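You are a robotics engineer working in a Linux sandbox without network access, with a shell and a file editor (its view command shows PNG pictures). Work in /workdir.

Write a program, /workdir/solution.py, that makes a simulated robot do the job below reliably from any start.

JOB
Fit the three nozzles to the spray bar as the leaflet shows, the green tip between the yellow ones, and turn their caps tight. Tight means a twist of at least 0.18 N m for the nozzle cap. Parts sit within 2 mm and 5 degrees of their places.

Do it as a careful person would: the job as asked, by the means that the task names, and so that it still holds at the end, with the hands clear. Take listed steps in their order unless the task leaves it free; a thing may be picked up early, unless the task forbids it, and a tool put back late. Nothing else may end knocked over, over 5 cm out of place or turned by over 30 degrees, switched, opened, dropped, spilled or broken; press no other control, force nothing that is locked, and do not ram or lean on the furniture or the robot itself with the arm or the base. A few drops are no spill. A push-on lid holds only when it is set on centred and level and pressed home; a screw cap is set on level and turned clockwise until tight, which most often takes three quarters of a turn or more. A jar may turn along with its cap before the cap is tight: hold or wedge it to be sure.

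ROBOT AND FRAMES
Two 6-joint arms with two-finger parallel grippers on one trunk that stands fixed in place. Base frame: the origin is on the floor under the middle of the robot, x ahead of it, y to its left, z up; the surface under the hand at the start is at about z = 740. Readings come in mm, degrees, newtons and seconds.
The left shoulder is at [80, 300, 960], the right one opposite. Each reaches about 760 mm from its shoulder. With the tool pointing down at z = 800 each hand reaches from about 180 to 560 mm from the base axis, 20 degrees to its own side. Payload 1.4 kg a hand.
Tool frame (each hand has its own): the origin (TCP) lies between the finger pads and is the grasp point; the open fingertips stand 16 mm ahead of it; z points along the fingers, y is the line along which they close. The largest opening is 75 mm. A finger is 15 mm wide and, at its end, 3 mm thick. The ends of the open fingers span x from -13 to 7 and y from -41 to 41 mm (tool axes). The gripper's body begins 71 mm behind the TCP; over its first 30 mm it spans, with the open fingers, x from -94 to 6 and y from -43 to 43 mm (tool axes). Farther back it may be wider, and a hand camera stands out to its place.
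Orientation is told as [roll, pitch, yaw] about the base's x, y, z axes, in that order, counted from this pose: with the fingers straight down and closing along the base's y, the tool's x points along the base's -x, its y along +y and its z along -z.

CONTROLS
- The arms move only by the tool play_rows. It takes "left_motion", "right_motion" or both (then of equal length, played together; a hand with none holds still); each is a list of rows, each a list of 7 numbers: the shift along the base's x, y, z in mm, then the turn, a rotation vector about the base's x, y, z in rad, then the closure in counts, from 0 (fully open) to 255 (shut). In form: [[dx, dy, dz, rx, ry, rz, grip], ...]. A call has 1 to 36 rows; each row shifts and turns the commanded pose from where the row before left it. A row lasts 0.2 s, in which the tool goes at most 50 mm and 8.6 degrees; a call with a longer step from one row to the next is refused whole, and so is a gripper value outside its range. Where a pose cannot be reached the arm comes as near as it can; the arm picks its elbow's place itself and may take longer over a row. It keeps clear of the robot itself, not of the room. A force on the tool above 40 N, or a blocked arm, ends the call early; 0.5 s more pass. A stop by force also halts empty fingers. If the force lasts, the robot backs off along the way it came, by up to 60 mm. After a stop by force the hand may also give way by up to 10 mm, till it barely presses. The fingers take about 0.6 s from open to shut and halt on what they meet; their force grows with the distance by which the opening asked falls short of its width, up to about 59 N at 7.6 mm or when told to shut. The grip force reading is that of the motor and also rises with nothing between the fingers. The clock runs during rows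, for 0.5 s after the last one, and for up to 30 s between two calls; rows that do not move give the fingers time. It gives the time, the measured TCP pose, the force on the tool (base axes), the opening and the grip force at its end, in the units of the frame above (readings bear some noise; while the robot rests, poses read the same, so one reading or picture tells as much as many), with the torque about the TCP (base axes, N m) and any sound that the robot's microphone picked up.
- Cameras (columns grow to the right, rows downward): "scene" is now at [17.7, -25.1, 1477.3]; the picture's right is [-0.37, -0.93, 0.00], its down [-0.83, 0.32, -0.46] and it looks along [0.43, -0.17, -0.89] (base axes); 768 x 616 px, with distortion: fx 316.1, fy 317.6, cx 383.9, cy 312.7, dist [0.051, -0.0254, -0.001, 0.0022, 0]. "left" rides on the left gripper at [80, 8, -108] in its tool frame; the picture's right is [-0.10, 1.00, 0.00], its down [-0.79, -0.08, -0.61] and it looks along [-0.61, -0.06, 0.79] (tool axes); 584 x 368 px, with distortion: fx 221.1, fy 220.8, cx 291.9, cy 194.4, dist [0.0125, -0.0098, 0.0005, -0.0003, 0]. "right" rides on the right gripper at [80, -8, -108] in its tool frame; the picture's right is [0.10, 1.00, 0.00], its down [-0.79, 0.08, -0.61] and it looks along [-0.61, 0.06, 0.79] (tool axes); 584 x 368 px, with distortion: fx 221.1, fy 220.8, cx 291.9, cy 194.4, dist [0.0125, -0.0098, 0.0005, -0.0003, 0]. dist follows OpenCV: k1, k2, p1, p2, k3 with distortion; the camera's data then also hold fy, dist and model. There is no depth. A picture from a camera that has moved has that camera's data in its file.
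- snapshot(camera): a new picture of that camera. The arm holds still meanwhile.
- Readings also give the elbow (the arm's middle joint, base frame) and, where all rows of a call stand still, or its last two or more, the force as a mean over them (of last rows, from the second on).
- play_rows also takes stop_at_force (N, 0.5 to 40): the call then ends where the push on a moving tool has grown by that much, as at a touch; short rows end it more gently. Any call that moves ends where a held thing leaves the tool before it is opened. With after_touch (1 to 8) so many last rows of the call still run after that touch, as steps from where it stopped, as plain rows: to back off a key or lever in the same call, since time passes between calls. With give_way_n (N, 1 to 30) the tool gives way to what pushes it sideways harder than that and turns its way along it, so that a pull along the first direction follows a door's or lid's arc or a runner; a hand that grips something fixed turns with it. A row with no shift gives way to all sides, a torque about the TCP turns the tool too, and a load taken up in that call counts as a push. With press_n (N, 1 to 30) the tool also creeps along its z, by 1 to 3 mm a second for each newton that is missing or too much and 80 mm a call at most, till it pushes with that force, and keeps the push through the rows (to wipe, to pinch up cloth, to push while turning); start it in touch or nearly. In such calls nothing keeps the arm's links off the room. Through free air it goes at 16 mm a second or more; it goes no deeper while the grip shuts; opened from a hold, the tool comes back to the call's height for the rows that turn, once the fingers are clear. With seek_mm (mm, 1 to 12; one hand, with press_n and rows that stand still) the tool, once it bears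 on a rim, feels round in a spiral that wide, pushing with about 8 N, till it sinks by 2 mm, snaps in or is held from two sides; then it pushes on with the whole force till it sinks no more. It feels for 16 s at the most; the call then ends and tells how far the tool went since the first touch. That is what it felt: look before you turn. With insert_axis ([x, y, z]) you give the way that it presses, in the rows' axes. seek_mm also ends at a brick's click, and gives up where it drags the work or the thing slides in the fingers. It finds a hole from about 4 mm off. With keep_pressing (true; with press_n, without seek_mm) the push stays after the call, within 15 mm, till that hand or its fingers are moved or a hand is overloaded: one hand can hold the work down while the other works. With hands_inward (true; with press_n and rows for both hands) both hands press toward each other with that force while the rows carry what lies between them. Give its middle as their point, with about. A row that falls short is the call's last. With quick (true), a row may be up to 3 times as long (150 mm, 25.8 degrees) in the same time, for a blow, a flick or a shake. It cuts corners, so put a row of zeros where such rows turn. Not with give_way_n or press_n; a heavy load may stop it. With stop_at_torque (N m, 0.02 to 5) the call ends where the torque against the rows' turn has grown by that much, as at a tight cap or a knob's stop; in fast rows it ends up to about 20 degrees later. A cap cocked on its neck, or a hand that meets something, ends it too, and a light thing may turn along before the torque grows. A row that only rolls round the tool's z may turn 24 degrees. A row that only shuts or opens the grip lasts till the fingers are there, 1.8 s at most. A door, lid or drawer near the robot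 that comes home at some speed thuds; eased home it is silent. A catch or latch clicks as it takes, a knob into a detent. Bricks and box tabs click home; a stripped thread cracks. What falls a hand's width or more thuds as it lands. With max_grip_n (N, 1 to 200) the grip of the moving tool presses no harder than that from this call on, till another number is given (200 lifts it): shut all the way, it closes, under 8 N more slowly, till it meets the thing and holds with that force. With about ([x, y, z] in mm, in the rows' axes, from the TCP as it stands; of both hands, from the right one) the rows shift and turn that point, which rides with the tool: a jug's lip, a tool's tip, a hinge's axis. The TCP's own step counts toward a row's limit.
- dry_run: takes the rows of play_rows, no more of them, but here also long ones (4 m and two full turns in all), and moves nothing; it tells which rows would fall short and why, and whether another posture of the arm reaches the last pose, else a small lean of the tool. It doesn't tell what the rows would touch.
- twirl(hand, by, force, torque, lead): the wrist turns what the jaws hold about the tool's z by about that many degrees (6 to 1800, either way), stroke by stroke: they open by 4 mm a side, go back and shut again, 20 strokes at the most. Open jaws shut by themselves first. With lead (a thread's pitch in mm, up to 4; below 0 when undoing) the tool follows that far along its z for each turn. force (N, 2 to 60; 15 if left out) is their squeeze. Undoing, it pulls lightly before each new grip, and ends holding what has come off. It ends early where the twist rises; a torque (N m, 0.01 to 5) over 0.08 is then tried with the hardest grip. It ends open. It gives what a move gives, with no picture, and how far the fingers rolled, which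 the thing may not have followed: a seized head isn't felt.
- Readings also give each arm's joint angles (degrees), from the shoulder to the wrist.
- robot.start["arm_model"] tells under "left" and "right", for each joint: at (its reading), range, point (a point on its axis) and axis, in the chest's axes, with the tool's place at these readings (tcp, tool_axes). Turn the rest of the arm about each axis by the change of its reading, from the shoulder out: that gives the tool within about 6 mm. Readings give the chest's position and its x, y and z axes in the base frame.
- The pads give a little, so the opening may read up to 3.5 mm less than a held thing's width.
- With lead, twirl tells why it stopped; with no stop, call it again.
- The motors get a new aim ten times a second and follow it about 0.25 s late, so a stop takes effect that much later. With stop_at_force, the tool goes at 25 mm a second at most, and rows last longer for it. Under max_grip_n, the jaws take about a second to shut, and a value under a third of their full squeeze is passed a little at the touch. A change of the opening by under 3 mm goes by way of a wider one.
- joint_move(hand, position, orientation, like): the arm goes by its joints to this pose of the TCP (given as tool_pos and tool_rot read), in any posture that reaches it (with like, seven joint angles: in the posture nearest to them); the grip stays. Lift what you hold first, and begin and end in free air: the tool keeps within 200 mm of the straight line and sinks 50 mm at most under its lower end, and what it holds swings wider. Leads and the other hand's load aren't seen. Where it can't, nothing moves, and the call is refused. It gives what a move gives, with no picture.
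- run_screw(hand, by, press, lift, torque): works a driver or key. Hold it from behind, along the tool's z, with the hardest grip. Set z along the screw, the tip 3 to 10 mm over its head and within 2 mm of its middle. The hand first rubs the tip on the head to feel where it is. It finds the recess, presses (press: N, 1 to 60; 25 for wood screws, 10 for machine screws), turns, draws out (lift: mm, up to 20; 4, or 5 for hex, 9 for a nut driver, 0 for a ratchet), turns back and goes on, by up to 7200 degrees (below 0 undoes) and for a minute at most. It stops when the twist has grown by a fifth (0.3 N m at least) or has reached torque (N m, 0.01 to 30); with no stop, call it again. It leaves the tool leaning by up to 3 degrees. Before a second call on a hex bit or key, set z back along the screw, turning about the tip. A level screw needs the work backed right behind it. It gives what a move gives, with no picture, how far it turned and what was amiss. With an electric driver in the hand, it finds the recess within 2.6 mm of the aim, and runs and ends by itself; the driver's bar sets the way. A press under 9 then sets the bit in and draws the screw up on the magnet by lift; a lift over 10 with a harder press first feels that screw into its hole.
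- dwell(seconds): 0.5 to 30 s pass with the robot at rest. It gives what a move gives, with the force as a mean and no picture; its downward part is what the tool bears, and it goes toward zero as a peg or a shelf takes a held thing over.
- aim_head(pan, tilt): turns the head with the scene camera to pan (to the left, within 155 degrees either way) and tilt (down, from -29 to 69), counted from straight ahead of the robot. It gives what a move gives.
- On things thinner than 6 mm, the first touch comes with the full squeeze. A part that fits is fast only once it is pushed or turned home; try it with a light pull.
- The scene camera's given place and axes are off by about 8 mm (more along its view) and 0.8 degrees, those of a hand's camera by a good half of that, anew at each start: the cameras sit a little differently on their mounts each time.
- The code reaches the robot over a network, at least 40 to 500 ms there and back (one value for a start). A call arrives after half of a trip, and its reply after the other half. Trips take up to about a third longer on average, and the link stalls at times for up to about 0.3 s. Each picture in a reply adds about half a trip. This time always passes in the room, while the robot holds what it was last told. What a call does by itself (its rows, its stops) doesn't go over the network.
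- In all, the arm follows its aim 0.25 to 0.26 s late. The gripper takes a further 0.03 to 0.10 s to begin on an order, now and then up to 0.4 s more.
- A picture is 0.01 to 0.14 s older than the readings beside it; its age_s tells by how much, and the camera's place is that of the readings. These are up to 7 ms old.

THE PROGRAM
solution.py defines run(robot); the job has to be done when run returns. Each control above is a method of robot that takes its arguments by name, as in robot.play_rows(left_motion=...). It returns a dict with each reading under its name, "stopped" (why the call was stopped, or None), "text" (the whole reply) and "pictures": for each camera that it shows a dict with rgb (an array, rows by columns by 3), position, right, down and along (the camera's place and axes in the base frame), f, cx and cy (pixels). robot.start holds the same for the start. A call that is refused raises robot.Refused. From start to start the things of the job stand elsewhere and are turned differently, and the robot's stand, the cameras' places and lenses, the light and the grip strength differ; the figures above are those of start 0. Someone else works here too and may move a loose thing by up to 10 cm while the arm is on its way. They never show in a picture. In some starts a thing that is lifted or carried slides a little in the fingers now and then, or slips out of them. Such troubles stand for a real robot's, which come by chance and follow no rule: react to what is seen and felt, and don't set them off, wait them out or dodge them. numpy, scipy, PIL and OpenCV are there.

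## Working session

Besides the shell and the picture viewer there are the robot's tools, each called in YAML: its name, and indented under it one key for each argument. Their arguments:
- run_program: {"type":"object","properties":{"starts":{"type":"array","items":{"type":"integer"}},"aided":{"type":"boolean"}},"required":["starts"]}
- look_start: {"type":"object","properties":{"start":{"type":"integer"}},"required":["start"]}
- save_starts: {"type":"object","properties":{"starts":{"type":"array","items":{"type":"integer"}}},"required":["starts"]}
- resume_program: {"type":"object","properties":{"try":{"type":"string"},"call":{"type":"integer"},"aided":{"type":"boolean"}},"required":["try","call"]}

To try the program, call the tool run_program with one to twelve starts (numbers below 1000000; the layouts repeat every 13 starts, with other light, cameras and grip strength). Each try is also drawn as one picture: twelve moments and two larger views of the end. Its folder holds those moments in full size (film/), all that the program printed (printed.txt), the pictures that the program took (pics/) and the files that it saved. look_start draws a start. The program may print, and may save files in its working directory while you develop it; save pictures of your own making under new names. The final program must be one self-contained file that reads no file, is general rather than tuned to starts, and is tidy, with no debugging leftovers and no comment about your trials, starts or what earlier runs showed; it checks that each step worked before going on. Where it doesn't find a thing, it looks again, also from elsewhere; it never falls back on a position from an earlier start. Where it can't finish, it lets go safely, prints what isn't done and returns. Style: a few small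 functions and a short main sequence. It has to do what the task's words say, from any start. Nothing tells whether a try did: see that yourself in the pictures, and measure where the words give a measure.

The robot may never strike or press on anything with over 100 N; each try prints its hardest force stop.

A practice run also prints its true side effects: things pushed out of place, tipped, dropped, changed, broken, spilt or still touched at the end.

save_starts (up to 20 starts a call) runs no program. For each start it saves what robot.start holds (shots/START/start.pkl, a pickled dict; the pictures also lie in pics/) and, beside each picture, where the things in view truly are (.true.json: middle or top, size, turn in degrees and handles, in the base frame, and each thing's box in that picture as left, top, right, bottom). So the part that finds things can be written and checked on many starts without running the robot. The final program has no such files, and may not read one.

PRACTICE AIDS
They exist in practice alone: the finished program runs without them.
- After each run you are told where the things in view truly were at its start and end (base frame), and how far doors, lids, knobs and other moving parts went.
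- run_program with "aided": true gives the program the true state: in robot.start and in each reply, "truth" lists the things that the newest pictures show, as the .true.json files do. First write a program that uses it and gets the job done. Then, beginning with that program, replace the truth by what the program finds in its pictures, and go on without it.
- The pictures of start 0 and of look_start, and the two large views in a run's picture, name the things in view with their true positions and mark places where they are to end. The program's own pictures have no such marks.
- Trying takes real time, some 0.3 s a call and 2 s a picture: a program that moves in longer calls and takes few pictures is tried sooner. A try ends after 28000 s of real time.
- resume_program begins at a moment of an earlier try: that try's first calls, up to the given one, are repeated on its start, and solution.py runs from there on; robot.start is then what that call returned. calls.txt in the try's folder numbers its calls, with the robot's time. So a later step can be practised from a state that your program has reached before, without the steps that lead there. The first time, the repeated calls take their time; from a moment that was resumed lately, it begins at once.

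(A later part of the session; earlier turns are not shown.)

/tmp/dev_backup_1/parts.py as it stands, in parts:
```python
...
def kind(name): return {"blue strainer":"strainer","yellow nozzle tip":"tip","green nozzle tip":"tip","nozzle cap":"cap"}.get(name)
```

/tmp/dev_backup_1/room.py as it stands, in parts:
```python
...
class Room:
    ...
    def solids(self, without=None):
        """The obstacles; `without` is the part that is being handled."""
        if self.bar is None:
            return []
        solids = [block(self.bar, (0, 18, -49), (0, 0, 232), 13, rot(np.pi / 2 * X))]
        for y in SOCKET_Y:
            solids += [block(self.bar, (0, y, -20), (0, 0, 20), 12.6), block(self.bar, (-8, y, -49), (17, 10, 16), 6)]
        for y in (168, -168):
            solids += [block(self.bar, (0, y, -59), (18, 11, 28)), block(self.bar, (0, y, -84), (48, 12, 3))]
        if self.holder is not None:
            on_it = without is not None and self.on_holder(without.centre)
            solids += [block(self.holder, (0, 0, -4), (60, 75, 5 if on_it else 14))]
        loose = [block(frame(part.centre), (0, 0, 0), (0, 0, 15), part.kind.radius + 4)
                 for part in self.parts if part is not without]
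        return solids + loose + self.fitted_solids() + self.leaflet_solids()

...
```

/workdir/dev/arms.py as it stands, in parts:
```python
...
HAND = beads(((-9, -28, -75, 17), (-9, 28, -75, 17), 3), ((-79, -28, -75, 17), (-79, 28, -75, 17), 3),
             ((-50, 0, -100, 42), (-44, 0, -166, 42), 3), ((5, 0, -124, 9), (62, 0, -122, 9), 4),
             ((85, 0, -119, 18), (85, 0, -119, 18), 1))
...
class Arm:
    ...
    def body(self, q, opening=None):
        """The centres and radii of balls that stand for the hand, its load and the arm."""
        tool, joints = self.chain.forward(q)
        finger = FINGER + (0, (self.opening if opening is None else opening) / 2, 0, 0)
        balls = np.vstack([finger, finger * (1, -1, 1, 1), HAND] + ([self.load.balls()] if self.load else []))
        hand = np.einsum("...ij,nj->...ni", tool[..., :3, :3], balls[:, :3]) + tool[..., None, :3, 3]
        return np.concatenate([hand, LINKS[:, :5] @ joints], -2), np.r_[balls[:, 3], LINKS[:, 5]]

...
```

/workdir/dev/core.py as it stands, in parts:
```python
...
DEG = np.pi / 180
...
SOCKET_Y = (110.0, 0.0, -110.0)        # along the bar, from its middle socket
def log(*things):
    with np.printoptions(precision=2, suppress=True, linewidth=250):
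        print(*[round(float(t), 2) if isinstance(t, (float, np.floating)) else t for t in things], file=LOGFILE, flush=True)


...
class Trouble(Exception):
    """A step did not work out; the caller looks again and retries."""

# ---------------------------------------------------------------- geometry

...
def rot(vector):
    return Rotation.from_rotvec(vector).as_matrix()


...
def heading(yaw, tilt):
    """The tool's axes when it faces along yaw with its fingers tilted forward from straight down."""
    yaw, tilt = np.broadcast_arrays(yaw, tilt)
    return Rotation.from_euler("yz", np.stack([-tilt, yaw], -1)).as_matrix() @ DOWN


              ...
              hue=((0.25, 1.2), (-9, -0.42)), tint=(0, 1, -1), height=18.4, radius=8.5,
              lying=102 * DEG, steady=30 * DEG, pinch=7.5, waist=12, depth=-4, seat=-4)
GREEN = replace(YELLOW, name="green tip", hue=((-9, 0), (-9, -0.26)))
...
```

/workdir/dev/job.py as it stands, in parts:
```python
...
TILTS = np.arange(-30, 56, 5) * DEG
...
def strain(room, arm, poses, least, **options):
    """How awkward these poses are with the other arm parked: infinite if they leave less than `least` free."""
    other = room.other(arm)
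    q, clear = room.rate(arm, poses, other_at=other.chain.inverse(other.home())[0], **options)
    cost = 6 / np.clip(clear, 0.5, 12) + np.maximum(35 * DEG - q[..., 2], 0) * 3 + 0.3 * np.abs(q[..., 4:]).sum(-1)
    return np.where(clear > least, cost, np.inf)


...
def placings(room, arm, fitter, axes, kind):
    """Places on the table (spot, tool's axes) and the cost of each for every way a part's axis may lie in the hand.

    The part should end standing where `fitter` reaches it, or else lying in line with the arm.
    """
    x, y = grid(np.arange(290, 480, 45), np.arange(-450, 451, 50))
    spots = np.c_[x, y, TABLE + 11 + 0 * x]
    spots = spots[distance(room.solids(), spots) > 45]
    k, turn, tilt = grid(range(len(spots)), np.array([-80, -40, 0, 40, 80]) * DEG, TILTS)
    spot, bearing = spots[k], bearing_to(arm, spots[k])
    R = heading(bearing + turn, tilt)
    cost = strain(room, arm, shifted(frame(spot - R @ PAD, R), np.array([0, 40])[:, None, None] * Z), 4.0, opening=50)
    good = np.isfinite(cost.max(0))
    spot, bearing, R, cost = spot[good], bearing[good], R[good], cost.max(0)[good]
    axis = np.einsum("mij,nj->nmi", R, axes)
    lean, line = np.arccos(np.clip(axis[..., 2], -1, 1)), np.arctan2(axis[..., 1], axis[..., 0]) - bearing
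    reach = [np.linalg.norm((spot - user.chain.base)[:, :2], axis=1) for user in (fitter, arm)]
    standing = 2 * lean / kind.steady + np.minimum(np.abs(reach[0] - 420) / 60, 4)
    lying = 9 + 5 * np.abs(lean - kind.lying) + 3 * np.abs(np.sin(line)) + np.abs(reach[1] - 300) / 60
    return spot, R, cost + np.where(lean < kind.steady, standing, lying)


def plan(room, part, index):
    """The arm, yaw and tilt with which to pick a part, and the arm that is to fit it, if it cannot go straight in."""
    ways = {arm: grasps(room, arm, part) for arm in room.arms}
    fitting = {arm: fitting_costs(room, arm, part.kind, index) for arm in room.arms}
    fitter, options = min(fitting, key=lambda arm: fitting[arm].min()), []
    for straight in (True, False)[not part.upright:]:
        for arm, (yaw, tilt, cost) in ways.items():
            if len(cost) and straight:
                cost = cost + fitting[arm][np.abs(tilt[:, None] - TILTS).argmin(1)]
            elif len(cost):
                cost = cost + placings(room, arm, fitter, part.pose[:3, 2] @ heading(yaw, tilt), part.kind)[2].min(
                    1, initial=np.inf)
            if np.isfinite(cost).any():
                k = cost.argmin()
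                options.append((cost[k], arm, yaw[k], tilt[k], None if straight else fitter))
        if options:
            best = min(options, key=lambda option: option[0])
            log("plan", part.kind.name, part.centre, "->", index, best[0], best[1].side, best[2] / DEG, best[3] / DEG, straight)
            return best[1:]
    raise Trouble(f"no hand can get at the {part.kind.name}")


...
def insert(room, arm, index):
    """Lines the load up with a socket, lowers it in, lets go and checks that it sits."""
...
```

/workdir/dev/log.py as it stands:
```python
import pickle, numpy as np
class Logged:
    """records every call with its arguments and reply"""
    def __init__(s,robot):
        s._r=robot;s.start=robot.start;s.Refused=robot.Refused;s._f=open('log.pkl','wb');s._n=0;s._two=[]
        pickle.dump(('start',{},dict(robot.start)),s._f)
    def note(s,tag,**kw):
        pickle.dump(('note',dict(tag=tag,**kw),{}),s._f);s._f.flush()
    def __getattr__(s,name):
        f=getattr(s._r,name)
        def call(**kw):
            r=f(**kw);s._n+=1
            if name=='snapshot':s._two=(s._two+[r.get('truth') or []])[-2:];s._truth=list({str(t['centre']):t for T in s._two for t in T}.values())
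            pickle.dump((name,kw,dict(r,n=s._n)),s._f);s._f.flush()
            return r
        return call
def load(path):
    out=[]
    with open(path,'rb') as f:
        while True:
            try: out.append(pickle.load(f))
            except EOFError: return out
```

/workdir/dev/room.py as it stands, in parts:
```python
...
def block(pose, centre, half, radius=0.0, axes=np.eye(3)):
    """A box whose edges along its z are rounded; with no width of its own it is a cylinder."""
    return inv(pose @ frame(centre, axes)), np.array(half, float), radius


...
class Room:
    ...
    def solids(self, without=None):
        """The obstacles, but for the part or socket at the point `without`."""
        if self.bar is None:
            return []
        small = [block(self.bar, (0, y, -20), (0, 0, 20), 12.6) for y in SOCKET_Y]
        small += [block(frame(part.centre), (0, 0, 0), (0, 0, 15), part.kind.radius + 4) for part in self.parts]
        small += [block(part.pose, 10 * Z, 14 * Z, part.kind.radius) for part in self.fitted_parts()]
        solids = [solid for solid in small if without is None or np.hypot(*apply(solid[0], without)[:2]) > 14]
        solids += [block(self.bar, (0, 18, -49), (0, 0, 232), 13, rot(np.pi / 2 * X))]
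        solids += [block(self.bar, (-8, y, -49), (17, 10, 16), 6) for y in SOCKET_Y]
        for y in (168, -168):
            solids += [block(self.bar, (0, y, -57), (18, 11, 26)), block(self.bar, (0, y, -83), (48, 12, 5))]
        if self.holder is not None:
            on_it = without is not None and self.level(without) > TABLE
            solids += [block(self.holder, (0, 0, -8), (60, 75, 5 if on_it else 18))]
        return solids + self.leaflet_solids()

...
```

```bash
            k=KN[t['name']];Rm=rot(t['yaw']*DEG*Z)@rot(t['tilt']*DEG*Y)
            room.parts.append(Part(k,frame(np.array(t['centre'])-k.height/2*Rm[:,2],Rm)))
    return room
if __name__=='__main__':
  for st in map(int,sys.argv[1:]):
    room=world(st);out=[];t0=time.time()
    for step in STEPS:
        for n in range(12):
            empty=[k for k in range(3) if step[k] not in room.fitted[k]]
            if not empty:break
            kind=step[empty[0]];part,index=list(zip(sorted([p for p in room.parts if p.kind is kind],key=lambda p:-p.centre[1]),[k for k in empty if step[k] is kind]))[0]
            try:
                viewpoints(room,part.centre)
                arm,yaw,tilt,fitter=plan(room,part,index)
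                G=grasp_poses(part,yaw,tilt);c=room.rate(arm,G[None],opening=opening_for(part),without=part.centre)[1][0]
                arm.load=Part(kind,inv(G)@part.pose);arm.opening=2*kind.radius;room.parts.remove(part);txt=f"{kind.name[:2]}{arm.side[0].upper()}{yaw/DEG:.0f}/{tilt/DEG:.0f}"+(f"c{c:.0f}" if c<6 else '')
                if fitter:
                    spot,R,cost=placings(room,arm,fitter,arm.load.pose[None,:3,2],kind);k=cost.argmin()
                    P=frame(spot[k]-R[k]@PAD,R[k])@arm.load.pose;lean=np.arccos(min(P[2,2],1))
                    if lean<kind.steady:P=frame(P[:3,3])
                    room.parts.append(Part(kind,P).on_level(TABLE));txt+=f">({spot[k][0]:.0f},{spot[k][1]:.0f},{lean/DEG:.0f})"
                else:
                    room.travel=lambda *a,**k:None;room.other(arm).jaws=lambda *a:None;rec=[];job.log=lambda *a:rec.append(a)
                    y,lee=take_stations(room,arm,index);room.fitted[index].append(kind);txt+=f"={index}:{rec[-1][1]:.1f}";job.log=lambda *a:None
                arm.load=None;out.append(txt)
            except Trouble as e:out.append(f'!!{e}');room.fitted[index].append(kind);room.arms[0].load=room.arms[1].load=None
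    print(st%13,int(room.bar[1,3]),' '.join(out),'|',[(a.side[0],round(t/DEG),round(s/DEG)) for a,t,f,s in (widest_sweep(room,k) for k in range(3))],round(time.time()-t0))
E
(python3 tplan.py 13 14 15 16 17 18 > /tmp/a.txt 2>&1 & python3 tplan.py 19 20 21 22 23 24 > /tmp/b.txt 2>&1; wait); cat /tmp/a.txt /tmp/b.txt
```

```text
Traceback (most recent call last):
  File "/workdir/dev/tplan.py", line 33, in <module>
    arm,yaw,tilt,fitter=plan(room,part,index)
                        ~~~~^^^^^^^^^^^^^^^^^
  File "/workdir/dev/job.py", line 98, in plan
    ways = {arm: grasps(room, arm, part) for arm in room.arms}
                 ~~~~~~^^^^^^^^^^^^^^^^^
  File "/workdir/dev/job.py", line 54, in grasps
    cost = strain(room, arm, poses, 1.0, opening=opening_for(part), without=part.centre).max(0)
           ~~~~~~^^^^^^^^^^^^^^^^^^^^^^^^^^^^^^^^^^^^^^^^^^^^^^^^^^^^^^^^^^^^^^^^^^^^^^^
  File "/workdir/dev/job.py", line 42, in strain
    q, clear = room.rate(arm, poses, other_at=other.chain.inverse(other.home())[0], **options)
               ~~~~~~~~~^^^^^^^^^^^^^^^^^^^^^^^^^^^^^^^^^^^^^^^^^^^^^^^^^^^^^^^^^^^^^^^^^^^^^^
  File "/workdir/dev/room.py", line 142, in rate
    q, reached = arm.chain.inverse(poses)
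                 ~~~~~~~~~~~~~~~~~^^^^^^^
  File "/workdir/dev/arms.py", line 56, in inverse
    R = rot(-swivel[..., None] * Z) @ R
        ~~~^^^^^^^^^^^^^^^^^^^^^^^^
  File "/workdir/dev/core.py", line 50, in rot
    return Rotation.from_rotvec(vector).as_matrix()
           ~~~~~~~~~~~~~~~~~~~~^^^^^^^^
  File "scipy/spatial/transform/_rotation.pyx", line 1280, in scipy.spatial.transform._rotation.Rotation.from_rotvec
ValueError: Expected `rot_vec` to have shape (3,) or (N, 3), got (3, 864, 3)
Traceback (most recent call last):
  File "/workdir/dev/tplan.py", line 33, in <module>
    arm,yaw,tilt,fitter=plan(room,part,index)
                        ~~~~^^^^^^^^^^^^^^^^^
  File "/workdir/dev/job.py", line 98, in plan
    ways = {arm: grasps(room, arm, part) for arm in room.arms}
                 ~~~~~~^^^^^^^^^^^^^^^^^
  File "/workdir/dev/job.py", line 54, in grasps
    cost = strain(room, arm, poses, 1.0, opening=opening_for(part), without=part.centre).max(0)
           ~~~~~~^^^^^^^^^^^^^^^^^^^^^^^^^^^^^^^^^^^^^^^^^^^^^^^^^^^^^^^^^^^^^^^^^^^^^^^
  File "/workdir/dev/job.py", line 42, in strain
    q, clear = room.rate(arm, poses, other_at=other.chain.inverse(other.home())[0], **options)
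               ~~~~~~~~~^^^^^^^^^^^^^^^^^^^^^^^^^^^^^^^^^^^^^^^^^^^^^^^^^^^^^^^^^^^^^^^^^^^^^^
  File "/workdir/dev/room.py", line 142, in rate
    q, reached = arm.chain.inverse(poses)
                 ~~~~~~~~~~~~~~~~~^^^^^^^
  File "/workdir/dev/arms.py", line 56, in inverse
    R = rot(-swivel[..., None] * Z) @ R
        ~~~^^^^^^^^^^^^^^^^^^^^^^^^
  File "/workdir/dev/core.py", line 50, in rot
    return Rotation.from_rotvec(vector).as_matrix()
           ~~~~~~~~~~~~~~~~~~~~^^^^^^^^
  File "scipy/spatial/transform/_rotation.pyx", line 1280, in scipy.spatial.transform._rotation.Rotation.from_rotvec
ValueError: Expected `rot_vec` to have shape (3,) or (N, 3), got (3, 864, 3)
```

```bash
cd /workdir/dev; cat > ed.py <<'E'
def sub(f,a,b,n=1):
    f='/workdir/dev/'+f;s=open(f).read();assert s.count(a)==n,(f,a,s.count(a));open(f,'w').write(s.replace(a,b))
def cut(f,a,b,new):
    f='/workdir/dev/'+f;s=open(f).read();assert s.count(a)==1,(a,s.count(a));i=s.index(a);j=s.index(b,i+1) if b else len(s);open(f,'w').write(s[:i]+new+s[j:])
E
python3 - <<'E'
from ed import *
sub('core.py',"    return Rotation.from_rotvec(vector).as_matrix()","    return Rotation.from_rotvec(np.reshape(vector, (-1, 3))).as_matrix().reshape(np.shape(vector) + (3,))")
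E
export OMP_NUM_THREADS=1 OPENBLAS_NUM_THREADS=1; (python3 tplan.py 13 14 15 16 17 18 > /tmp/a.txt 2>&1 & python3 tplan.py 19 20 21 22 23 24 > /tmp/b.txt 2>&1; wait); cat /tmp/a.txt /tmp/b.txt | tail -30
```

```text
0 -200 blL-30/40=0:1.8 blR-15/55=1:1.6 blR7/40=2:1.9 yeL-15/40=0:1.7 grL-7/55=1:2.1 yeR38/40=2:1.9 caR-22/40=0:1.7 caR-15/40=1:1.7 caR-30/40=2:1.9 | [('r', 40, 105), ('r', 40, 105), ('r', 40, 105)] 7
Traceback (most recent call last):
  File "/workdir/dev/tplan.py", line 37, in <module>
    spot,R,cost=placings(room,arm,fitter,arm.load.pose[None,:3,2],kind);k=cost.argmin()
                                                                          ~~~~~~~~~~~^^
ValueError: attempt to get argmin of an empty sequence
6 -100 blL0/40=0:1.7 blR30/45=1:1.7 blR22/40=2:1.7 yeL-7/40=0:1.7 grL0/40=1:1.9 yeR52/40=2:1.7 caL-60/40=0:1.7 caR22/30=1:1.7 caR-15/40=2:1.7 | [('l', 40, 105), ('r', 40, 105), ('r', 40, 105)] 7
7 -50 blR68/40=0:1.7 blR45/40=1:1.7 blR22/40=2:1.7 yeL-15/40=0:1.7 grL15/40=1:1.7 yeL0/50=2:1.8 caR0/40=0:1.7 caR-15/40=1:1.7 caR-15/40=2:1.7 | [('l', 40, 105), ('r', 40, 105), ('r', 40, 105)] 6
8 -150 blR38/35=0:1.7 !!no hand can get at the blue strainer !!no hand can get at the blue strainer yeL-15/40=0:1.7 grL0/50=1:1.7 yeR45/40=2:1.7 caR38/50=0:1.7 caR0/40=1:1.7 caR-30/40=2:1.7 | [('r', 40, 105), ('r', 40, 105), ('r', 40, 105)] 5
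9 0 blL-15/40=0:1.7 blL-15/40=1:1.7 blR38/40=2:1.7 yeL22/35=0:1.7 grL22/40=1:1.7 yeL0/45=2:1.7 caR-7/45=0:1.7 caR7/40=1:1.7 caR-15/40=2:1.7 | [('l', 40, 105), ('l', 40, 105), ('r', 40, 105)] 6
Traceback (most recent call last):
  File "/workdir/dev/tplan.py", line 37, in <module>
    spot,R,cost=placings(room,arm,fitter,arm.load.pose[None,:3,2],kind);k=cost.argmin()
                                                                          ~~~~~~~~~~~^^
ValueError: attempt to get argmin of an empty sequence
```

```bash
cd /workdir/dev; python3 - <<'E'
from ed import *
sub('room.py',"""        solids += [block(self.bar, (-8, y, -49), (17, 10, 16), 6) for y in SOCKET_Y]
""","""        for y in SOCKET_Y:
            solids += [block(self.bar, (0, y, -49), (15, 16, 16)),
                       block(self.bar, (-15, y, -49), (0, 0, 15), 10.6, rot(np.pi / 2 * Y))]
""")
sub('arms.py','''        """The centres and radii of balls that stand for the hand, its load and the arm."""''','''        """The centres and radii of balls that stand for the arm with its load, or with empty jaws so far open."""''')
sub('arms.py','''        balls = np.vstack([finger, finger * (1, -1, 1, 1), HAND] + ([self.load.balls()] if self.load else []))
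''','''        load = [self.load.balls()] if self.load and opening is None else []
        balls = np.vstack([finger, finger * (1, -1, 1, 1), HAND] + load)
''')
E
export OMP_NUM_THREADS=1 OPENBLAS_NUM_THREADS=1; (python3 tplan.py 13 14 15 16 17 18 > /tmp/a.txt 2>&1 & python3 tplan.py 19 20 21 22 23 24 > /tmp/b.txt 2>&1; wait); cat /tmp/a.txt /tmp/b.txt | tail -30
```

```text
0 -200 blL-30/40=0:1.8 blR0/50=1:1.7 blR7/40=2:1.9 yeL-15/40=0:1.7 grL-7/55=1:2.1 yeR38/40=2:1.9 caR-22/40=0:1.7 caR-15/40=1:1.7 caR-30/40=2:1.9 | [('r', 40, 105), ('r', 40, 105), ('r', 40, 105)] 5
1 -100 blL0/40=0:1.7 blR52/40=1:1.7 blR45/40=2:1.7 yeR11/45c1>(290,-50,29) yeL-22/40=0:1.7 grL0/40=1:1.9 yeR45/40=2:1.7 caR0/40=0:1.7 caR-7/40=1:1.7 caR-30/40=2:1.7 | [('l', 40, 105), ('r', 40, 105), ('r', 40, 105)] 10
2 -50 blL394/35>(290,100,85) blL-15/40=0:1.7 blL-22/40=1:1.7 blL-34/-30c5>(290,50,5) blR60/40=2:1.7 yeL0/40=0:1.7 grL0/40=1:1.7 yeL-7/50=2:1.8 caR7/40=0:1.7 caR7/40=1:1.7 caR-15/40=2:1.7 | [('l', 40, 105), ('r', 40, 105), ('r', 40, 105)] 14
3 -150 blL-38/50c5=0:1.7 blR45/40=1:1.7 blR22/40=2:1.7 yeL-7/40=0:1.7 grR52/40=1:1.7 yeR15/50c5=2:1.7 caR-7/40=0:1.7 caR-22/40=1:1.7 caR-30/40=2:1.7 | [('r', 40, 105), ('r', 40, 105), ('r', 40, 105)] 6
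4 -100 blL0/40=0:1.7 blL-22/40=1:2.0 blR38/25c1=2:1.7 yeL-38/40=0:1.7 grL7/40=1:1.9 yeR52/40=2:1.7 caR-15/40=0:1.7 caR-22/40=1:1.7 caR-30/40=2:1.7 | [('l', 40, 105), ('r', 40, 105), ('r', 40, 105)] 7
5 0 blL7/45=0:1.7 blL-30/40=1:1.7 blL-7/45=2:1.7 yeL-7/40=0:1.7 grL22/40=1:1.7 yeR60/40=2:1.5 caL-52/40=0:1.7 caL-60/40=1:1.7 caR-15/40=2:1.7 | [('l', 40, 105), ('r', 40, 105), ('r', 40, 105)] 7
6 -100 blL0/40=0:1.7 blR22/40=1:1.7 blR22/40=2:1.7 yeL-7/40=0:1.7 grL0/40=1:1.9 yeR52/40=2:1.7 caL-60/40=0:1.7 caR22/30=1:1.7 caR-15/40=2:1.7 | [('l', 40, 105), ('r', 40, 105), ('r', 40, 105)] 6
7 -50 blR68/40=0:1.7 blR45/40=1:1.7 blR22/40=2:1.7 yeL-15/40=0:1.7 grL15/40=1:1.7 yeL0/50=2:1.8 caR0/40=0:1.7 caR-15/40=1:1.7 caR-15/40=2:1.7 | [('l', 40, 105), ('r', 40, 105), ('r', 40, 105)] 7
8 -150 blR38/35=0:1.7 blR22/55c3=1:1.6 blR22/40=2:1.7 yeL-15/40=0:1.7 grL0/50=1:1.7 yeR45/40=2:1.7 caR38/50=0:1.7 caR0/40=1:1.7 caR-30/40=2:1.7 | [('r', 40, 105), ('r', 40, 105), ('r', 40, 105)] 6
9 0 blL-15/40=0:1.7 blL-15/40=1:1.7 blR38/40=2:1.7 yeL22/35=0:1.7 grL22/40=1:1.7 yeL0/45=2:1.7 caR-7/45=0:1.7 caR7/40=1:1.7 caR-15/40=2:1.7 | [('l', 40, 105), ('l', 40, 105), ('r', 40, 105)] 7
10 0 blL-7/40=0:1.7 blL-22/45=1:1.7 blR45/40=2:1.7 yeL7/40=0:1.7 grL64/5>(290,100,102) grL319/45>(290,50,27) grL-45/40=1:1.7 yeR52/40=2:1.7 caL-52/40=0:1.7 caR0/40=1:1.7 caR-7/40=2:1.7 | [('l', 40, 105), ('r', 40, 105), ('r', 40, 105)] 13
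11 100 blL-15/25=0:1.7 blL-30/40=1:1.7 blL-15/40=2:1.7 yeL15/40=0:1.7 grL84/25>(290,100,101) grL324/45>(290,-50,26) grL-60/40=1:1.7 yeL7/40=2:1.7 caL-52/40=0:1.7 caR7/40=1:1.9 caR7/40=2:1.7 | [('l', 40, 105), ('l', 40, 105), ('r', 40, 105)] 14
```

```bash
cd /workdir/dev; python3 - <<'E'
from ed import *
sub('job.py',"np.maximum(35 * DEG - q[..., 2], 0) * 3","np.maximum(38 * DEG - q[..., 2], 0) * 8")
sub('job.py',"standing = 2 * lean / kind.steady","standing = 3 * (lean / kind.steady) ** 2")
sub('job.py',"np.abs(reach[1] - 300) / 60","np.abs(reach[1] - 370) / 60")
sub('core.py',"steady=30 * DEG","steady=33 * DEG")
cut('job.py','    fitter, options = min(fitting','# ------','''    fitter, best = min(fitting, key=lambda arm: fitting[arm].min()), (np.inf,)
    for straight, (arm, (yaw, tilt, cost)) in itertools.product((True, False)[not part.upright:], ways.items()):
        if straight:
            cost = cost + fitting[arm][np.abs(tilt[:, None] - TILTS).argmin(1)]
        elif len(cost) and best[0] > 5:
            axes = part.pose[:3, 2] @ heading(yaw, tilt)
            cost = cost + 3 + placings(room, arm, fitter, axes, part.kind)[2].min(1, initial=np.inf)
        else:
            continue
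        if cost.min(initial=np.inf) < best[0]:
            best = cost.min(), arm, yaw[cost.argmin()], tilt[cost.argmin()], None if straight else fitter
    if len(best) == 1:
        raise Trouble(f"no hand can get at the {part.kind.name}")
    log("plan", part.kind.name, part.centre, "->", index, best[0], best[1].side, best[2] / DEG, best[3] / DEG, best[4] is None)
    return best[1:]


''')
E
cat > ../solution.py <<'E'
import sys;sys.path.insert(0,'/workdir/dev')
from job import *
E
export OMP_NUM_THREADS=1 OPENBLAS_NUM_THREADS=1; (python3 tplan.py 13 14 15 16 > /tmp/a.txt 2>&1 & python3 tplan.py 17 21 23 24 > /tmp/b.txt 2>&1; wait); cat /tmp/a.txt /tmp/b.txt | cut -d'|' -f1 | tail -30
```

```text
0 -200 blR45/40=0:1.7 blR0/50=1:1.7 blR7/40=2:1.9 yeL-15/40=0:2.0 grL-7/55=1:3.4 yeR38/40=2:1.9 caR-22/40=0:1.7 caR-15/40=1:1.7 caR-30/40=2:1.9 
1 -100 blL0/40=0:1.7 blR52/40=1:1.7 blR45/40=2:1.7 yeR11/45c1>(290,-50,29) yeL-22/40=0:1.7 grL0/45=1:1.7 yeR45/40=2:1.7 caR0/40=0:1.7 caR-7/40=1:1.7 caR-30/40=2:1.7 
2 -50 blL384/35>(335,50,84) blL-15/40=0:1.7 blL-22/40=1:1.7 blL318/50>(290,50,4) blR60/40=2:1.7 yeL0/40=0:1.7 grL0/40=1:1.7 yeL-7/55=2:1.5 caR7/40=0:1.7 caR7/40=1:1.7 caR-15/40=2:1.7 
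3 -150 blL-38/50c5=0:1.7 blR45/40=1:1.7 blR22/40=2:1.7 yeL-7/40=0:1.7 grR52/40=1:1.7 yeR15/50c5=2:1.7 caR-7/40=0:1.7 caR-22/40=1:1.7 caR-30/40=2:1.7 
4 -100 blL0/40=0:1.7 blL-15/45c5=1:1.7 blR38/25c1=2:1.7 yeL-38/40=0:1.7 grL7/45=1:1.7 yeR52/40=2:1.7 caR-15/40=0:1.7 caR-22/40=1:1.7 caR-30/40=2:1.7 
8 -150 blR38/35=0:1.7 blR22/55c3=1:1.6 blR22/40=2:1.7 yeL-15/40=0:1.7 grL0/50=1:1.8 yeR45/40=2:1.7 caR38/50=0:1.7 caR0/40=1:1.7 caR-30/40=2:1.7 
10 0 blL-7/40=0:1.7 blL-22/45=1:1.7 blR45/40=2:1.7 yeL7/40=0:1.7 grL-36/45c5>(425,250,102) grL-8/-5>(335,50,102) grR-42/-30c5>(290,50,22) grL-45/40=1:1.7 yeR52/40=2:1.7 caL-52/40=0:1.7 caR0/40=1:1.7 caR-7/40=2:1.7 
11 100 blL-15/25=0:1.7 blL-30/40=1:1.7 blL-15/40=2:1.7 yeL15/40=0:1.7 grL74/25>(335,50,102) grR-42/-30c5>(290,-50,22) grL-60/40=1:1.7 yeL7/40=2:1.7 caL-52/40=0:1.7 caR-7/45=1:1.7 caR7/40=2:1.7 
```

run_program:
  starts: [22]
  aided: true

```text
start 22: the program ran to its end; ended at 1577 s after 1002 calls; force stops 0; side effects: none; picture: runs/016_start22/film.png
truly, at the start (base frame, mm): blue strainer middle [471.0, 191.0, 753.0], turned -128.0 degrees; yellow nozzle tip middle [527.0, 338.0, 757.0], turned -118.0 degrees; blue strainer middle [492.0, 74.0, 753.0], turned -143.0 degrees; green nozzle tip middle [450.0, 455.0, 749.0], turned -125.0 degrees; blue strainer middle [433.0, 225.0, 753.0], turned -175.0 degrees; yellow nozzle tip middle [504.0, 293.0, 757.0], turned -118.0 degrees; nozzle cap middle [362.0, -269.0, 748.0], turned -112.0 degrees; nozzle cap middle [560.0, -416.0, 748.0], turned 70.0 degrees; nozzle cap middle [496.0, -239.0, 748.0], turned 177.0 degrees; nozzle parts holder middle [555.0, 323.0, 749.0], turned -118.0 degrees
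truly, at the end (base frame, mm): yellow nozzle tip middle [540.0, 110.0, 829.0], turned -145.0 degrees; yellow nozzle tip middle [540.0, -110.0, 829.0], turned -155.0 degrees; nozzle cap middle [540.0, 0.0, 827.0], turned -96.0 degrees; nozzle cap middle [536.0, -4.0, 842.0], turned 111.0 degrees; nozzle cap middle [540.0, 110.0, 827.0], turned -162.0 degrees; nozzle parts holder middle [555.0, 323.0, 749.0], turned -118.0 degrees
row 1 steps farther than a row can; nothing moved; trying again
the right arm was stopped: stopped in row 7 (right hand): the held thing left the tool; the commanded pose is now the measured one; trying again
the cap is not in the hand as it was picked; trying again
row 1 steps farther than a row can; nothing moved; trying again
the cap is not in the hand as it was picked; trying again
no hand can look there; trying again
no hand can look there; trying again
no hand can look there; trying again
no hand can look there; trying again
no hand can look there; trying again
no hand can look there; trying again
no hand can look there; trying again
no hand can look there; trying again
no hand can look there; trying again
no hand can look there; trying again
no hand can look there; trying again
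no hand can look there; trying again
no hand can look there; trying again
no hand can look there; trying again
no hand can look there; trying again
no hand can look there; trying again
no hand can look there; trying again
Not finished: too much went wrong
```

```bash
cd /workdir; d=$(ls -d runs/* | tail -1); cat $d/printed.txt | tail; grep -v ^sight $d/dev.txt | cut -c1-200 | head -90
```

```text
no hand can look there; trying again
no hand can look there; trying again
no hand can look there; trying again
no hand can look there; trying again
no hand can look there; trying again
no hand can look there; trying again
no hand can look there; trying again
no hand can look there; trying again
no hand can look there; trying again
Not finished: too much went wrong
misfit [0.6  1.05 0.83 0.82 1.26 0.49] [545.6   -9.54 823.5 ]
inspect left blue strainer 0.98 [440.99 220.7  753.5 ] [-0.01 -0.02  1.  ]
plan blue strainer [440.99 220.7  753.5 ] -> 0 1.2 left -15.0 40.0 True
  pick 15 0.82 [  3.81  -1.07 -31.86] [443.74 218.45 749.99] [0. 0. 0.]
  pick 0 0.77 [  2.13  -0.3  -14.56] [444.18 217.94 749.64] [-1.12  0.24 -0.56]
  pick 0 0.6 [-0.37 -0.4   0.03] [444.35 217.96 749.7 ] [-0.72  0.48 -0.54]
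  width 15.6 [ 7.57 -0.76 14.89] <blue s [433.0, 225.0, 754.0] t1 y-175.0>
stations 1.6 -22.5 [508.8   23.65 898.86]
   load 0.63 60 [-2.73  1.28 32.18] [-3.7   1.13] moved [-0.56  0.5   0.62] <blue s [537.0, 111.0, 869.0] t2 y177.0>
   load 0.73 69 [-0.58  0.54  8.64] [-1.36 -1.35] moved [-0.52  0.51  0.42] <blue s [540.0, 110.0, 845.0] t6 y178.0>
   load 0.74 74 [-0.8  -2.85  5.5 ] [ 0.14 -0.42] moved [ 0.19 -0.2  -0.17] <blue s [540.0, 107.0, 842.0] t6 y177.0>
   load 0.67 66 [-0.58  0.51  7.63] [-0.72  0.28] moved [-0.1   0.11  0.25] <blue s [540.0, 110.0, 844.0] t6 y177.0>
   load 0.48 18 [  0.3   -0.59 -10.98] [0.1  1.19] moved [-1.1  -0.22  0.27] <blue s [542.0, 110.0, 826.0] t7 y177.0>
  seated [0 0] <blue s [541.0, 110.0, 806.0] t0 y172.0>
inspect left blue strainer 0.93 [480.73 183.99 751.09] [-0.01 -0.01  1.  ]
plan blue strainer [480.73 183.99 751.09] -> 1 1.19 left -15.0 40.0 True
  pick 15 0.94 [  1.5    3.33 -30.64] [482.5  184.47 750.13] [0. 0. 0.]
  pick 0 0.99 [  1.07   0.75 -15.53] [482.4  184.22 749.97] [-0.96 -0.45  0.26]
  pick 0 0.87 [-0.88 -0.08 -0.81] [482.12 183.92 750.13] [-0.57 -0.76  0.93]
  width 16.0 [ 9.45 -0.12 16.47] <blue s [471.0, 191.0, 754.0] t0 y-128.0>
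stations 1.62 -30.0 [496.29 -80.48 898.86]
   load 0.72 82 [-3.4   0.36 31.14] [-2.8   0.78] moved [-0.92  0.46  0.48] <blue s [536.0, 1.0, 868.0] t2 y-143.0> <blue s [536.0, 0.0, 868.0] t2 y-143.0>
   load 0.72 88 [-3.32 -1.21  8.11] [-0.71 -0.88] moved [-0.2   0.26  0.2 ] <blue s [537.0, -2.0, 845.0] t5 y-143.0> <blue s [537.0, -1.0, 845.0] t5 y-143.0>
   load 0.71 84 [0.9  0.1  8.86] [ 0.37 -0.67] moved [ 0.07 -0.08 -0.09] <blue s [541.0, 0.0, 846.0] t5 y-143.0>
   load 0.62 76 [0.24 0.45 4.94] [-0.49 -0.37] moved [ 0.38 -0.23 -0.22] <blue s [540.0, 1.0, 842.0] t4 y-143.0> <blue s [540.0, 1.0, 841.0] t4 y-143.0>
   load 0.63 32 [  1.3   -0.89 -12.85] [-1.11  1.08] moved [ 0.82 -0.75 -0.41] <blue s [540.0, 0.0, 825.0] t4 y-143.0>
  seated [0 0] <blue s [540.0, 0.0, 806.0] t0 y-144.0>
inspect left blue strainer 0.9 [499.45  65.19 752.49] [-0.02 -0.    1.  ]
plan blue strainer [499.45  65.19 752.49] -> 2 1.2 right 37.5 40.0 True
  pick 15 0.96 [  3.28   2.98 -30.01] [499.94  70.3  751.89] [0. 0. 0.]
  pick 0 0.94 [  0.08   0.07 -15.14] [499.84  69.75 752.62] [-0.12 -0.47  0.61]
  pick 0 0.59 [ 0.26 -0.18  0.54] [499.56  69.61 752.69] [-0.55 -0.6   0.28]
  width 16.0 [ 7.18 -0.2  14.67] <blue s [492.0, 75.0, 754.0] t1 y-143.0>
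stations 1.72 22.5 [426.13 -62.36 893.29]
   load 0.58 62 [-3.2  -0.13 30.75] [-1.32  0.11] moved [-2.29 -0.52  0.58] <blue s [537.0, -110.0, 867.0] t1 y-158.0>
   load 0.67 69 [0.7  1.96 8.54] [-1.78  0.7 ] moved [-0.04 -0.24  0.18] <blue s [541.0, -108.0, 845.0] t2 y-158.0>
   load 0.75 78 [-0.95  0.02  5.93] [-0.24  0.09] moved [-0.01  0.03  0.04] <blue s [540.0, -110.0, 843.0] t4 y-158.0>
   load 0.68 71 [ 0.31 -0.14  7.89] [ 0.13 -0.53] moved [ 0.    0.03 -0.05] <blue s [541.0, -110.0, 845.0] t4 y-158.0>
   load 0.53 22 [  0.78   0.02 -10.81] [ 0.16 -0.5 ] moved [-0.22  0.08 -0.07] <blue s [541.0, -110.0, 826.0] t5 y-158.0>
  seated [0 0] <blue s [540.0, -110.0, 806.0] t0 y-157.0>
inspect left yellow tip 0.93 [535.67 331.98 758.61] [-0.03 -0.01  1.  ]
plan yellow tip [535.67 331.98 758.61] -> 0 1.24 left 0.0 40.0 True
  pick 15 0.85 [ -1.18   3.15 -29.81] [534.48 333.48 758.7 ] [0. 0. 0.]
  pick 0 0.85 [  3.02   0.5  -19.49] [536.76 333.08 755.87] [-0.5  -0.63  1.17]
  pick 0 0.71 [-0.25  0.17 -0.11] [537.04 332.73 756.11] [-0.13 -0.99  1.41]
  width 11.4 [ 4.35  0.17 11.7 ] <yellow [528.0, 338.0, 758.0] t1 y-122.0>
stations 1.6 -22.5 [508.8   23.65 898.86]
   load 0.89 66 [ 0.32 -0.46 31.16] [0.94 0.11] moved [ 1.35 -0.49 -2.07] <yellow [541.0, 109.0, 864.0] t1 y-145.0> <blue s [541.0, 110.0, 806.0] t0 y172.0>
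   load 0.92 60 [-0.17  0.52  9.88] [-2.72  0.28] moved [-0.32  0.3   0.66] <yellow [539.0, 110.0, 843.0] t1 y-145.0> <blue s [541.0, 110.0, 806.0] t0 y172.0>
   load 0.9 57 [-0.66 -1.75  7.2 ] [-2.11  0.49] moved [ 0.28 -0.23 -0.19] <yellow [539.0, 108.0, 840.0] t2 y-145.0> <blue s [541.0, 110.0, 806.0] t0 y172.0>
   load 0.91 60 [-0.19 -1.68  7.29] [-0.32  0.21] moved [-0.11  0.05  0.16] <yellow [540.0, 108.0, 840.0] t4 y-145.0> <blue s [541.0, 110.0, 806.0] t0 y172.0>
   load 0.86 55 [-1.06  0.78  5.47] [-0.32 -0.8 ] moved [ 0.31 -0.14 -0.37] <yellow [539.0, 110.0, 839.0] t4 y-145.0> <blue s [541.0, 110.0, 806.0] t0 y172.0> <yellow [539.0, 111.0, 839.0] t4 y-145.0>
   load 0.43 9 [-2.12 -1.89 -5.77] [-0.73 -0.23] moved [-2.82 -1.26 -2.31] <yellow [541.0, 109.0, 830.0] t4 y-145.0> <blue s [541.0, 110.0, 806.0] t0 y172.0>
   seat fit 0.76 81.9 [ 0.1  -0.28  1.21] [0.12 0.04]
  seated [0.3  1.21] <yellow [540.0, 110.0, 829.0] t0 y-145.0> <blue s [541.0, 110.0, 806.0] t0 y172.0>
inspect left green tip 1.0 [458.4  451.53 751.58] [0.   0.01 1.  ]
plan green tip [458.4  451.53 751.58] -> 1 1.2 left 22.5 40.0 True
  pick 15 0.84 [ -2.83   0.29 -28.51] [455.05 450.58 752.09] [0. 0. 0.]
  pick 0 0.87 [  2.57  -0.47 -17.99] [456.55 450.72 749.32] [-0.75 -0.28  0.15]
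  pick 0 0.7 [ 0.17  0.02 -0.91] [456.21 450.75 748.74] [-1.09 -0.33  0.39]
  width 11.0 [ 4.91  0.38 13.09] <green  [449.0, 456.0, 750.0] t1 y-125.0>
stations 1.62 -30.0 [496.29 -80.48 898.86]
   load 0.94 76 [ 0.41 -2.07 29.35] [ 0.27 -2.14] moved [ 4.24 -2.14 -2.56] <blue s [540.0, 0.0, 806.0] t0 y-144.0> <green  [540.0, -3.0, 863.0] t2 y-177.0>
   load 0.83 62 [-1.29 -0.58  8.6 ] [-1.62  0.12] moved [-0.05  0.02  0.48] <blue s [540.0, 0.0, 806.0] t0 y-144.0> <green  [539.0, -1.0, 842.0] t0 y-177.0>
   load 0.85 64 [-0.07  0.03  7.45] [ 0.33 -0.51] moved [ 0.16 -0.06 -0.23] <blue s [540.0, 0.0, 806.0] t0 y-144.0> <green  [540.0, 0.0, 841.0] t1 y-177.0>
   load 0.46 8 [-0.12 -2.85 -5.23] [-0.77 -0.24] moved [-1.22 -2.46 -1.13] <blue s [540.0, 0.0, 806.0] t0 y-144.0> <green  [541.0, 0.0, 829.0] t1 y-177.0>
   seat fit 0.72 55.79 [0.27 0.03 0.39] [-0.07 -0.25]
  seated [0.27 0.39] <blue s [540.0, 0.0, 806.0] t0 y-144.0> <green  [540.0, 0.0, 829.0] t0 y-177.0>
inspect left yellow tip 0.93 [511.94 287.77 758.74] [-0.05 -0.03  1.  ]
plan yellow tip [511.94 287.77 758.74] -> 2 1.43 left 0.0 50.0 True
  pick 15 0.84 [  0.22  -0.08 -30.02] [512.52 287.96 757.2 ] [0. 0. 0.]
  pick 0 0.75 [  4.19   0.3  -17.02] [514.45 287.76 755.49] [-1.57 -0.36  0.22]
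  pick 0 0.74 [1.29 0.07 0.19] [515.59 287.85 755.03] [-1.65 -0.36 -0.24]
  width 11.0 [ 4.5   0.7  11.55] <yellow [504.0, 293.0, 758.0] t1 y-118.0>
stations 1.63 -37.5 [ 484.63 -183.4   898.86]
   load 0.81 72 [-5.04  0.68 34.41] [0.36 0.5 ] moved [-0.77  0.14 -1.6 ] <blue s [540.0, -110.0, 806.0] t0 y-157.0> <yellow [535.0, -109.0, 868.0] t0 y-156.0>
   load 0.86 70 [-0.53  0.22  9.65] [-0.95 -1.16] moved [-0.48  0.7   0.12] <blue s [540.0, -110.0, 806.0] t0 y-157.0> <yellow [540.0, -110.0, 843.0] t1 y-155.0>
   load 0.8 67 [-1.3  -2.91  9.  ] [-0.07 -2.11] moved [-0.24  0.18 -0.25] <blue s [540.0, -110.0, 806.0] t0 y-157.0> <yellow [539.0, -113.0, 843.0] t1 y-156.0> <yellow [539.0, -113.0, 842.0] t1 y-156
   load 0.82 65 [-0.06  0.66  8.09] [-1.31  1.63] moved [ 0.23 -0.04  0.56] <blue s [540.0, -110.0, 806.0] t0 y-157.0> <yellow [540.0, -110.0, 841.0] t2 y-156.0>
   load 0.7 33 [ 5.68 -0.93  0.76] [-1.31  1.08] moved [ 0.09 -0.04 -0.71] <blue s [540.0, -110.0, 806.0] t0 y-157.0> <yellow [546.0, -111.0, 835.0] t1 y-155.0>
   load 0.78 63 [-0.01  4.25  3.68] [ 1.41 -2.41] moved [-0.27  0.2   0.09] <blue s [540.0, -110.0, 806.0] t0 y-157.0> <yellow [541.0, -106.0, 837.0] t1 y-155.0>
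   load 0.85 69 [ 0.31  0.35 10.73] [-0.87  1.49] moved [ 0.02 -0.19  0.55] <blue s [540.0, -110.0, 806.0] t0 y-157.0> <yellow [541.0, -110.0, 844.0] t2 y-155.0>
   load 1.0 8 [ 0.19  0.17 -3.82] [-0.65 -0.22] moved [0.07 0.06 0.22] <blue s [540.0, -110.0, 806.0] t0 y-157.0> <yellow [541.0, -110.0, 829.0] t0 y-155.0>
   seat fit 0.72 58.0 [0.31 0.02 0.4 ] [-0.23  0.07]
  seated [0.31 0.4 ] <blue s [540.0, -110.0, 806.0] t0 y-157.0> <yellow [540.0, -110.0, 829.0] t0 y-155.0>
inspect right cap 1.04 [ 493.76 -246.66  743.78] [0.01 0.   1.  ]
plan cap [ 493.76 -246.66  743.78] -> 0 1.42 right -7.5 45.0 True
  pick 15 0.85 [ -0.93   0.12 -26.55] [ 492.38 -247.13  745.05] [0. 0. 0.]
  pick 0 0.86 [  2.84   1.24 -11.54] [ 491.79 -247.04  745.4 ] [-2.51 -0.54 -2.18]
  pick 0 0.89 [0.62 0.58 0.33] [ 492.26 -246.13  745.33] [-2.68 -0.24 -2.45]
```

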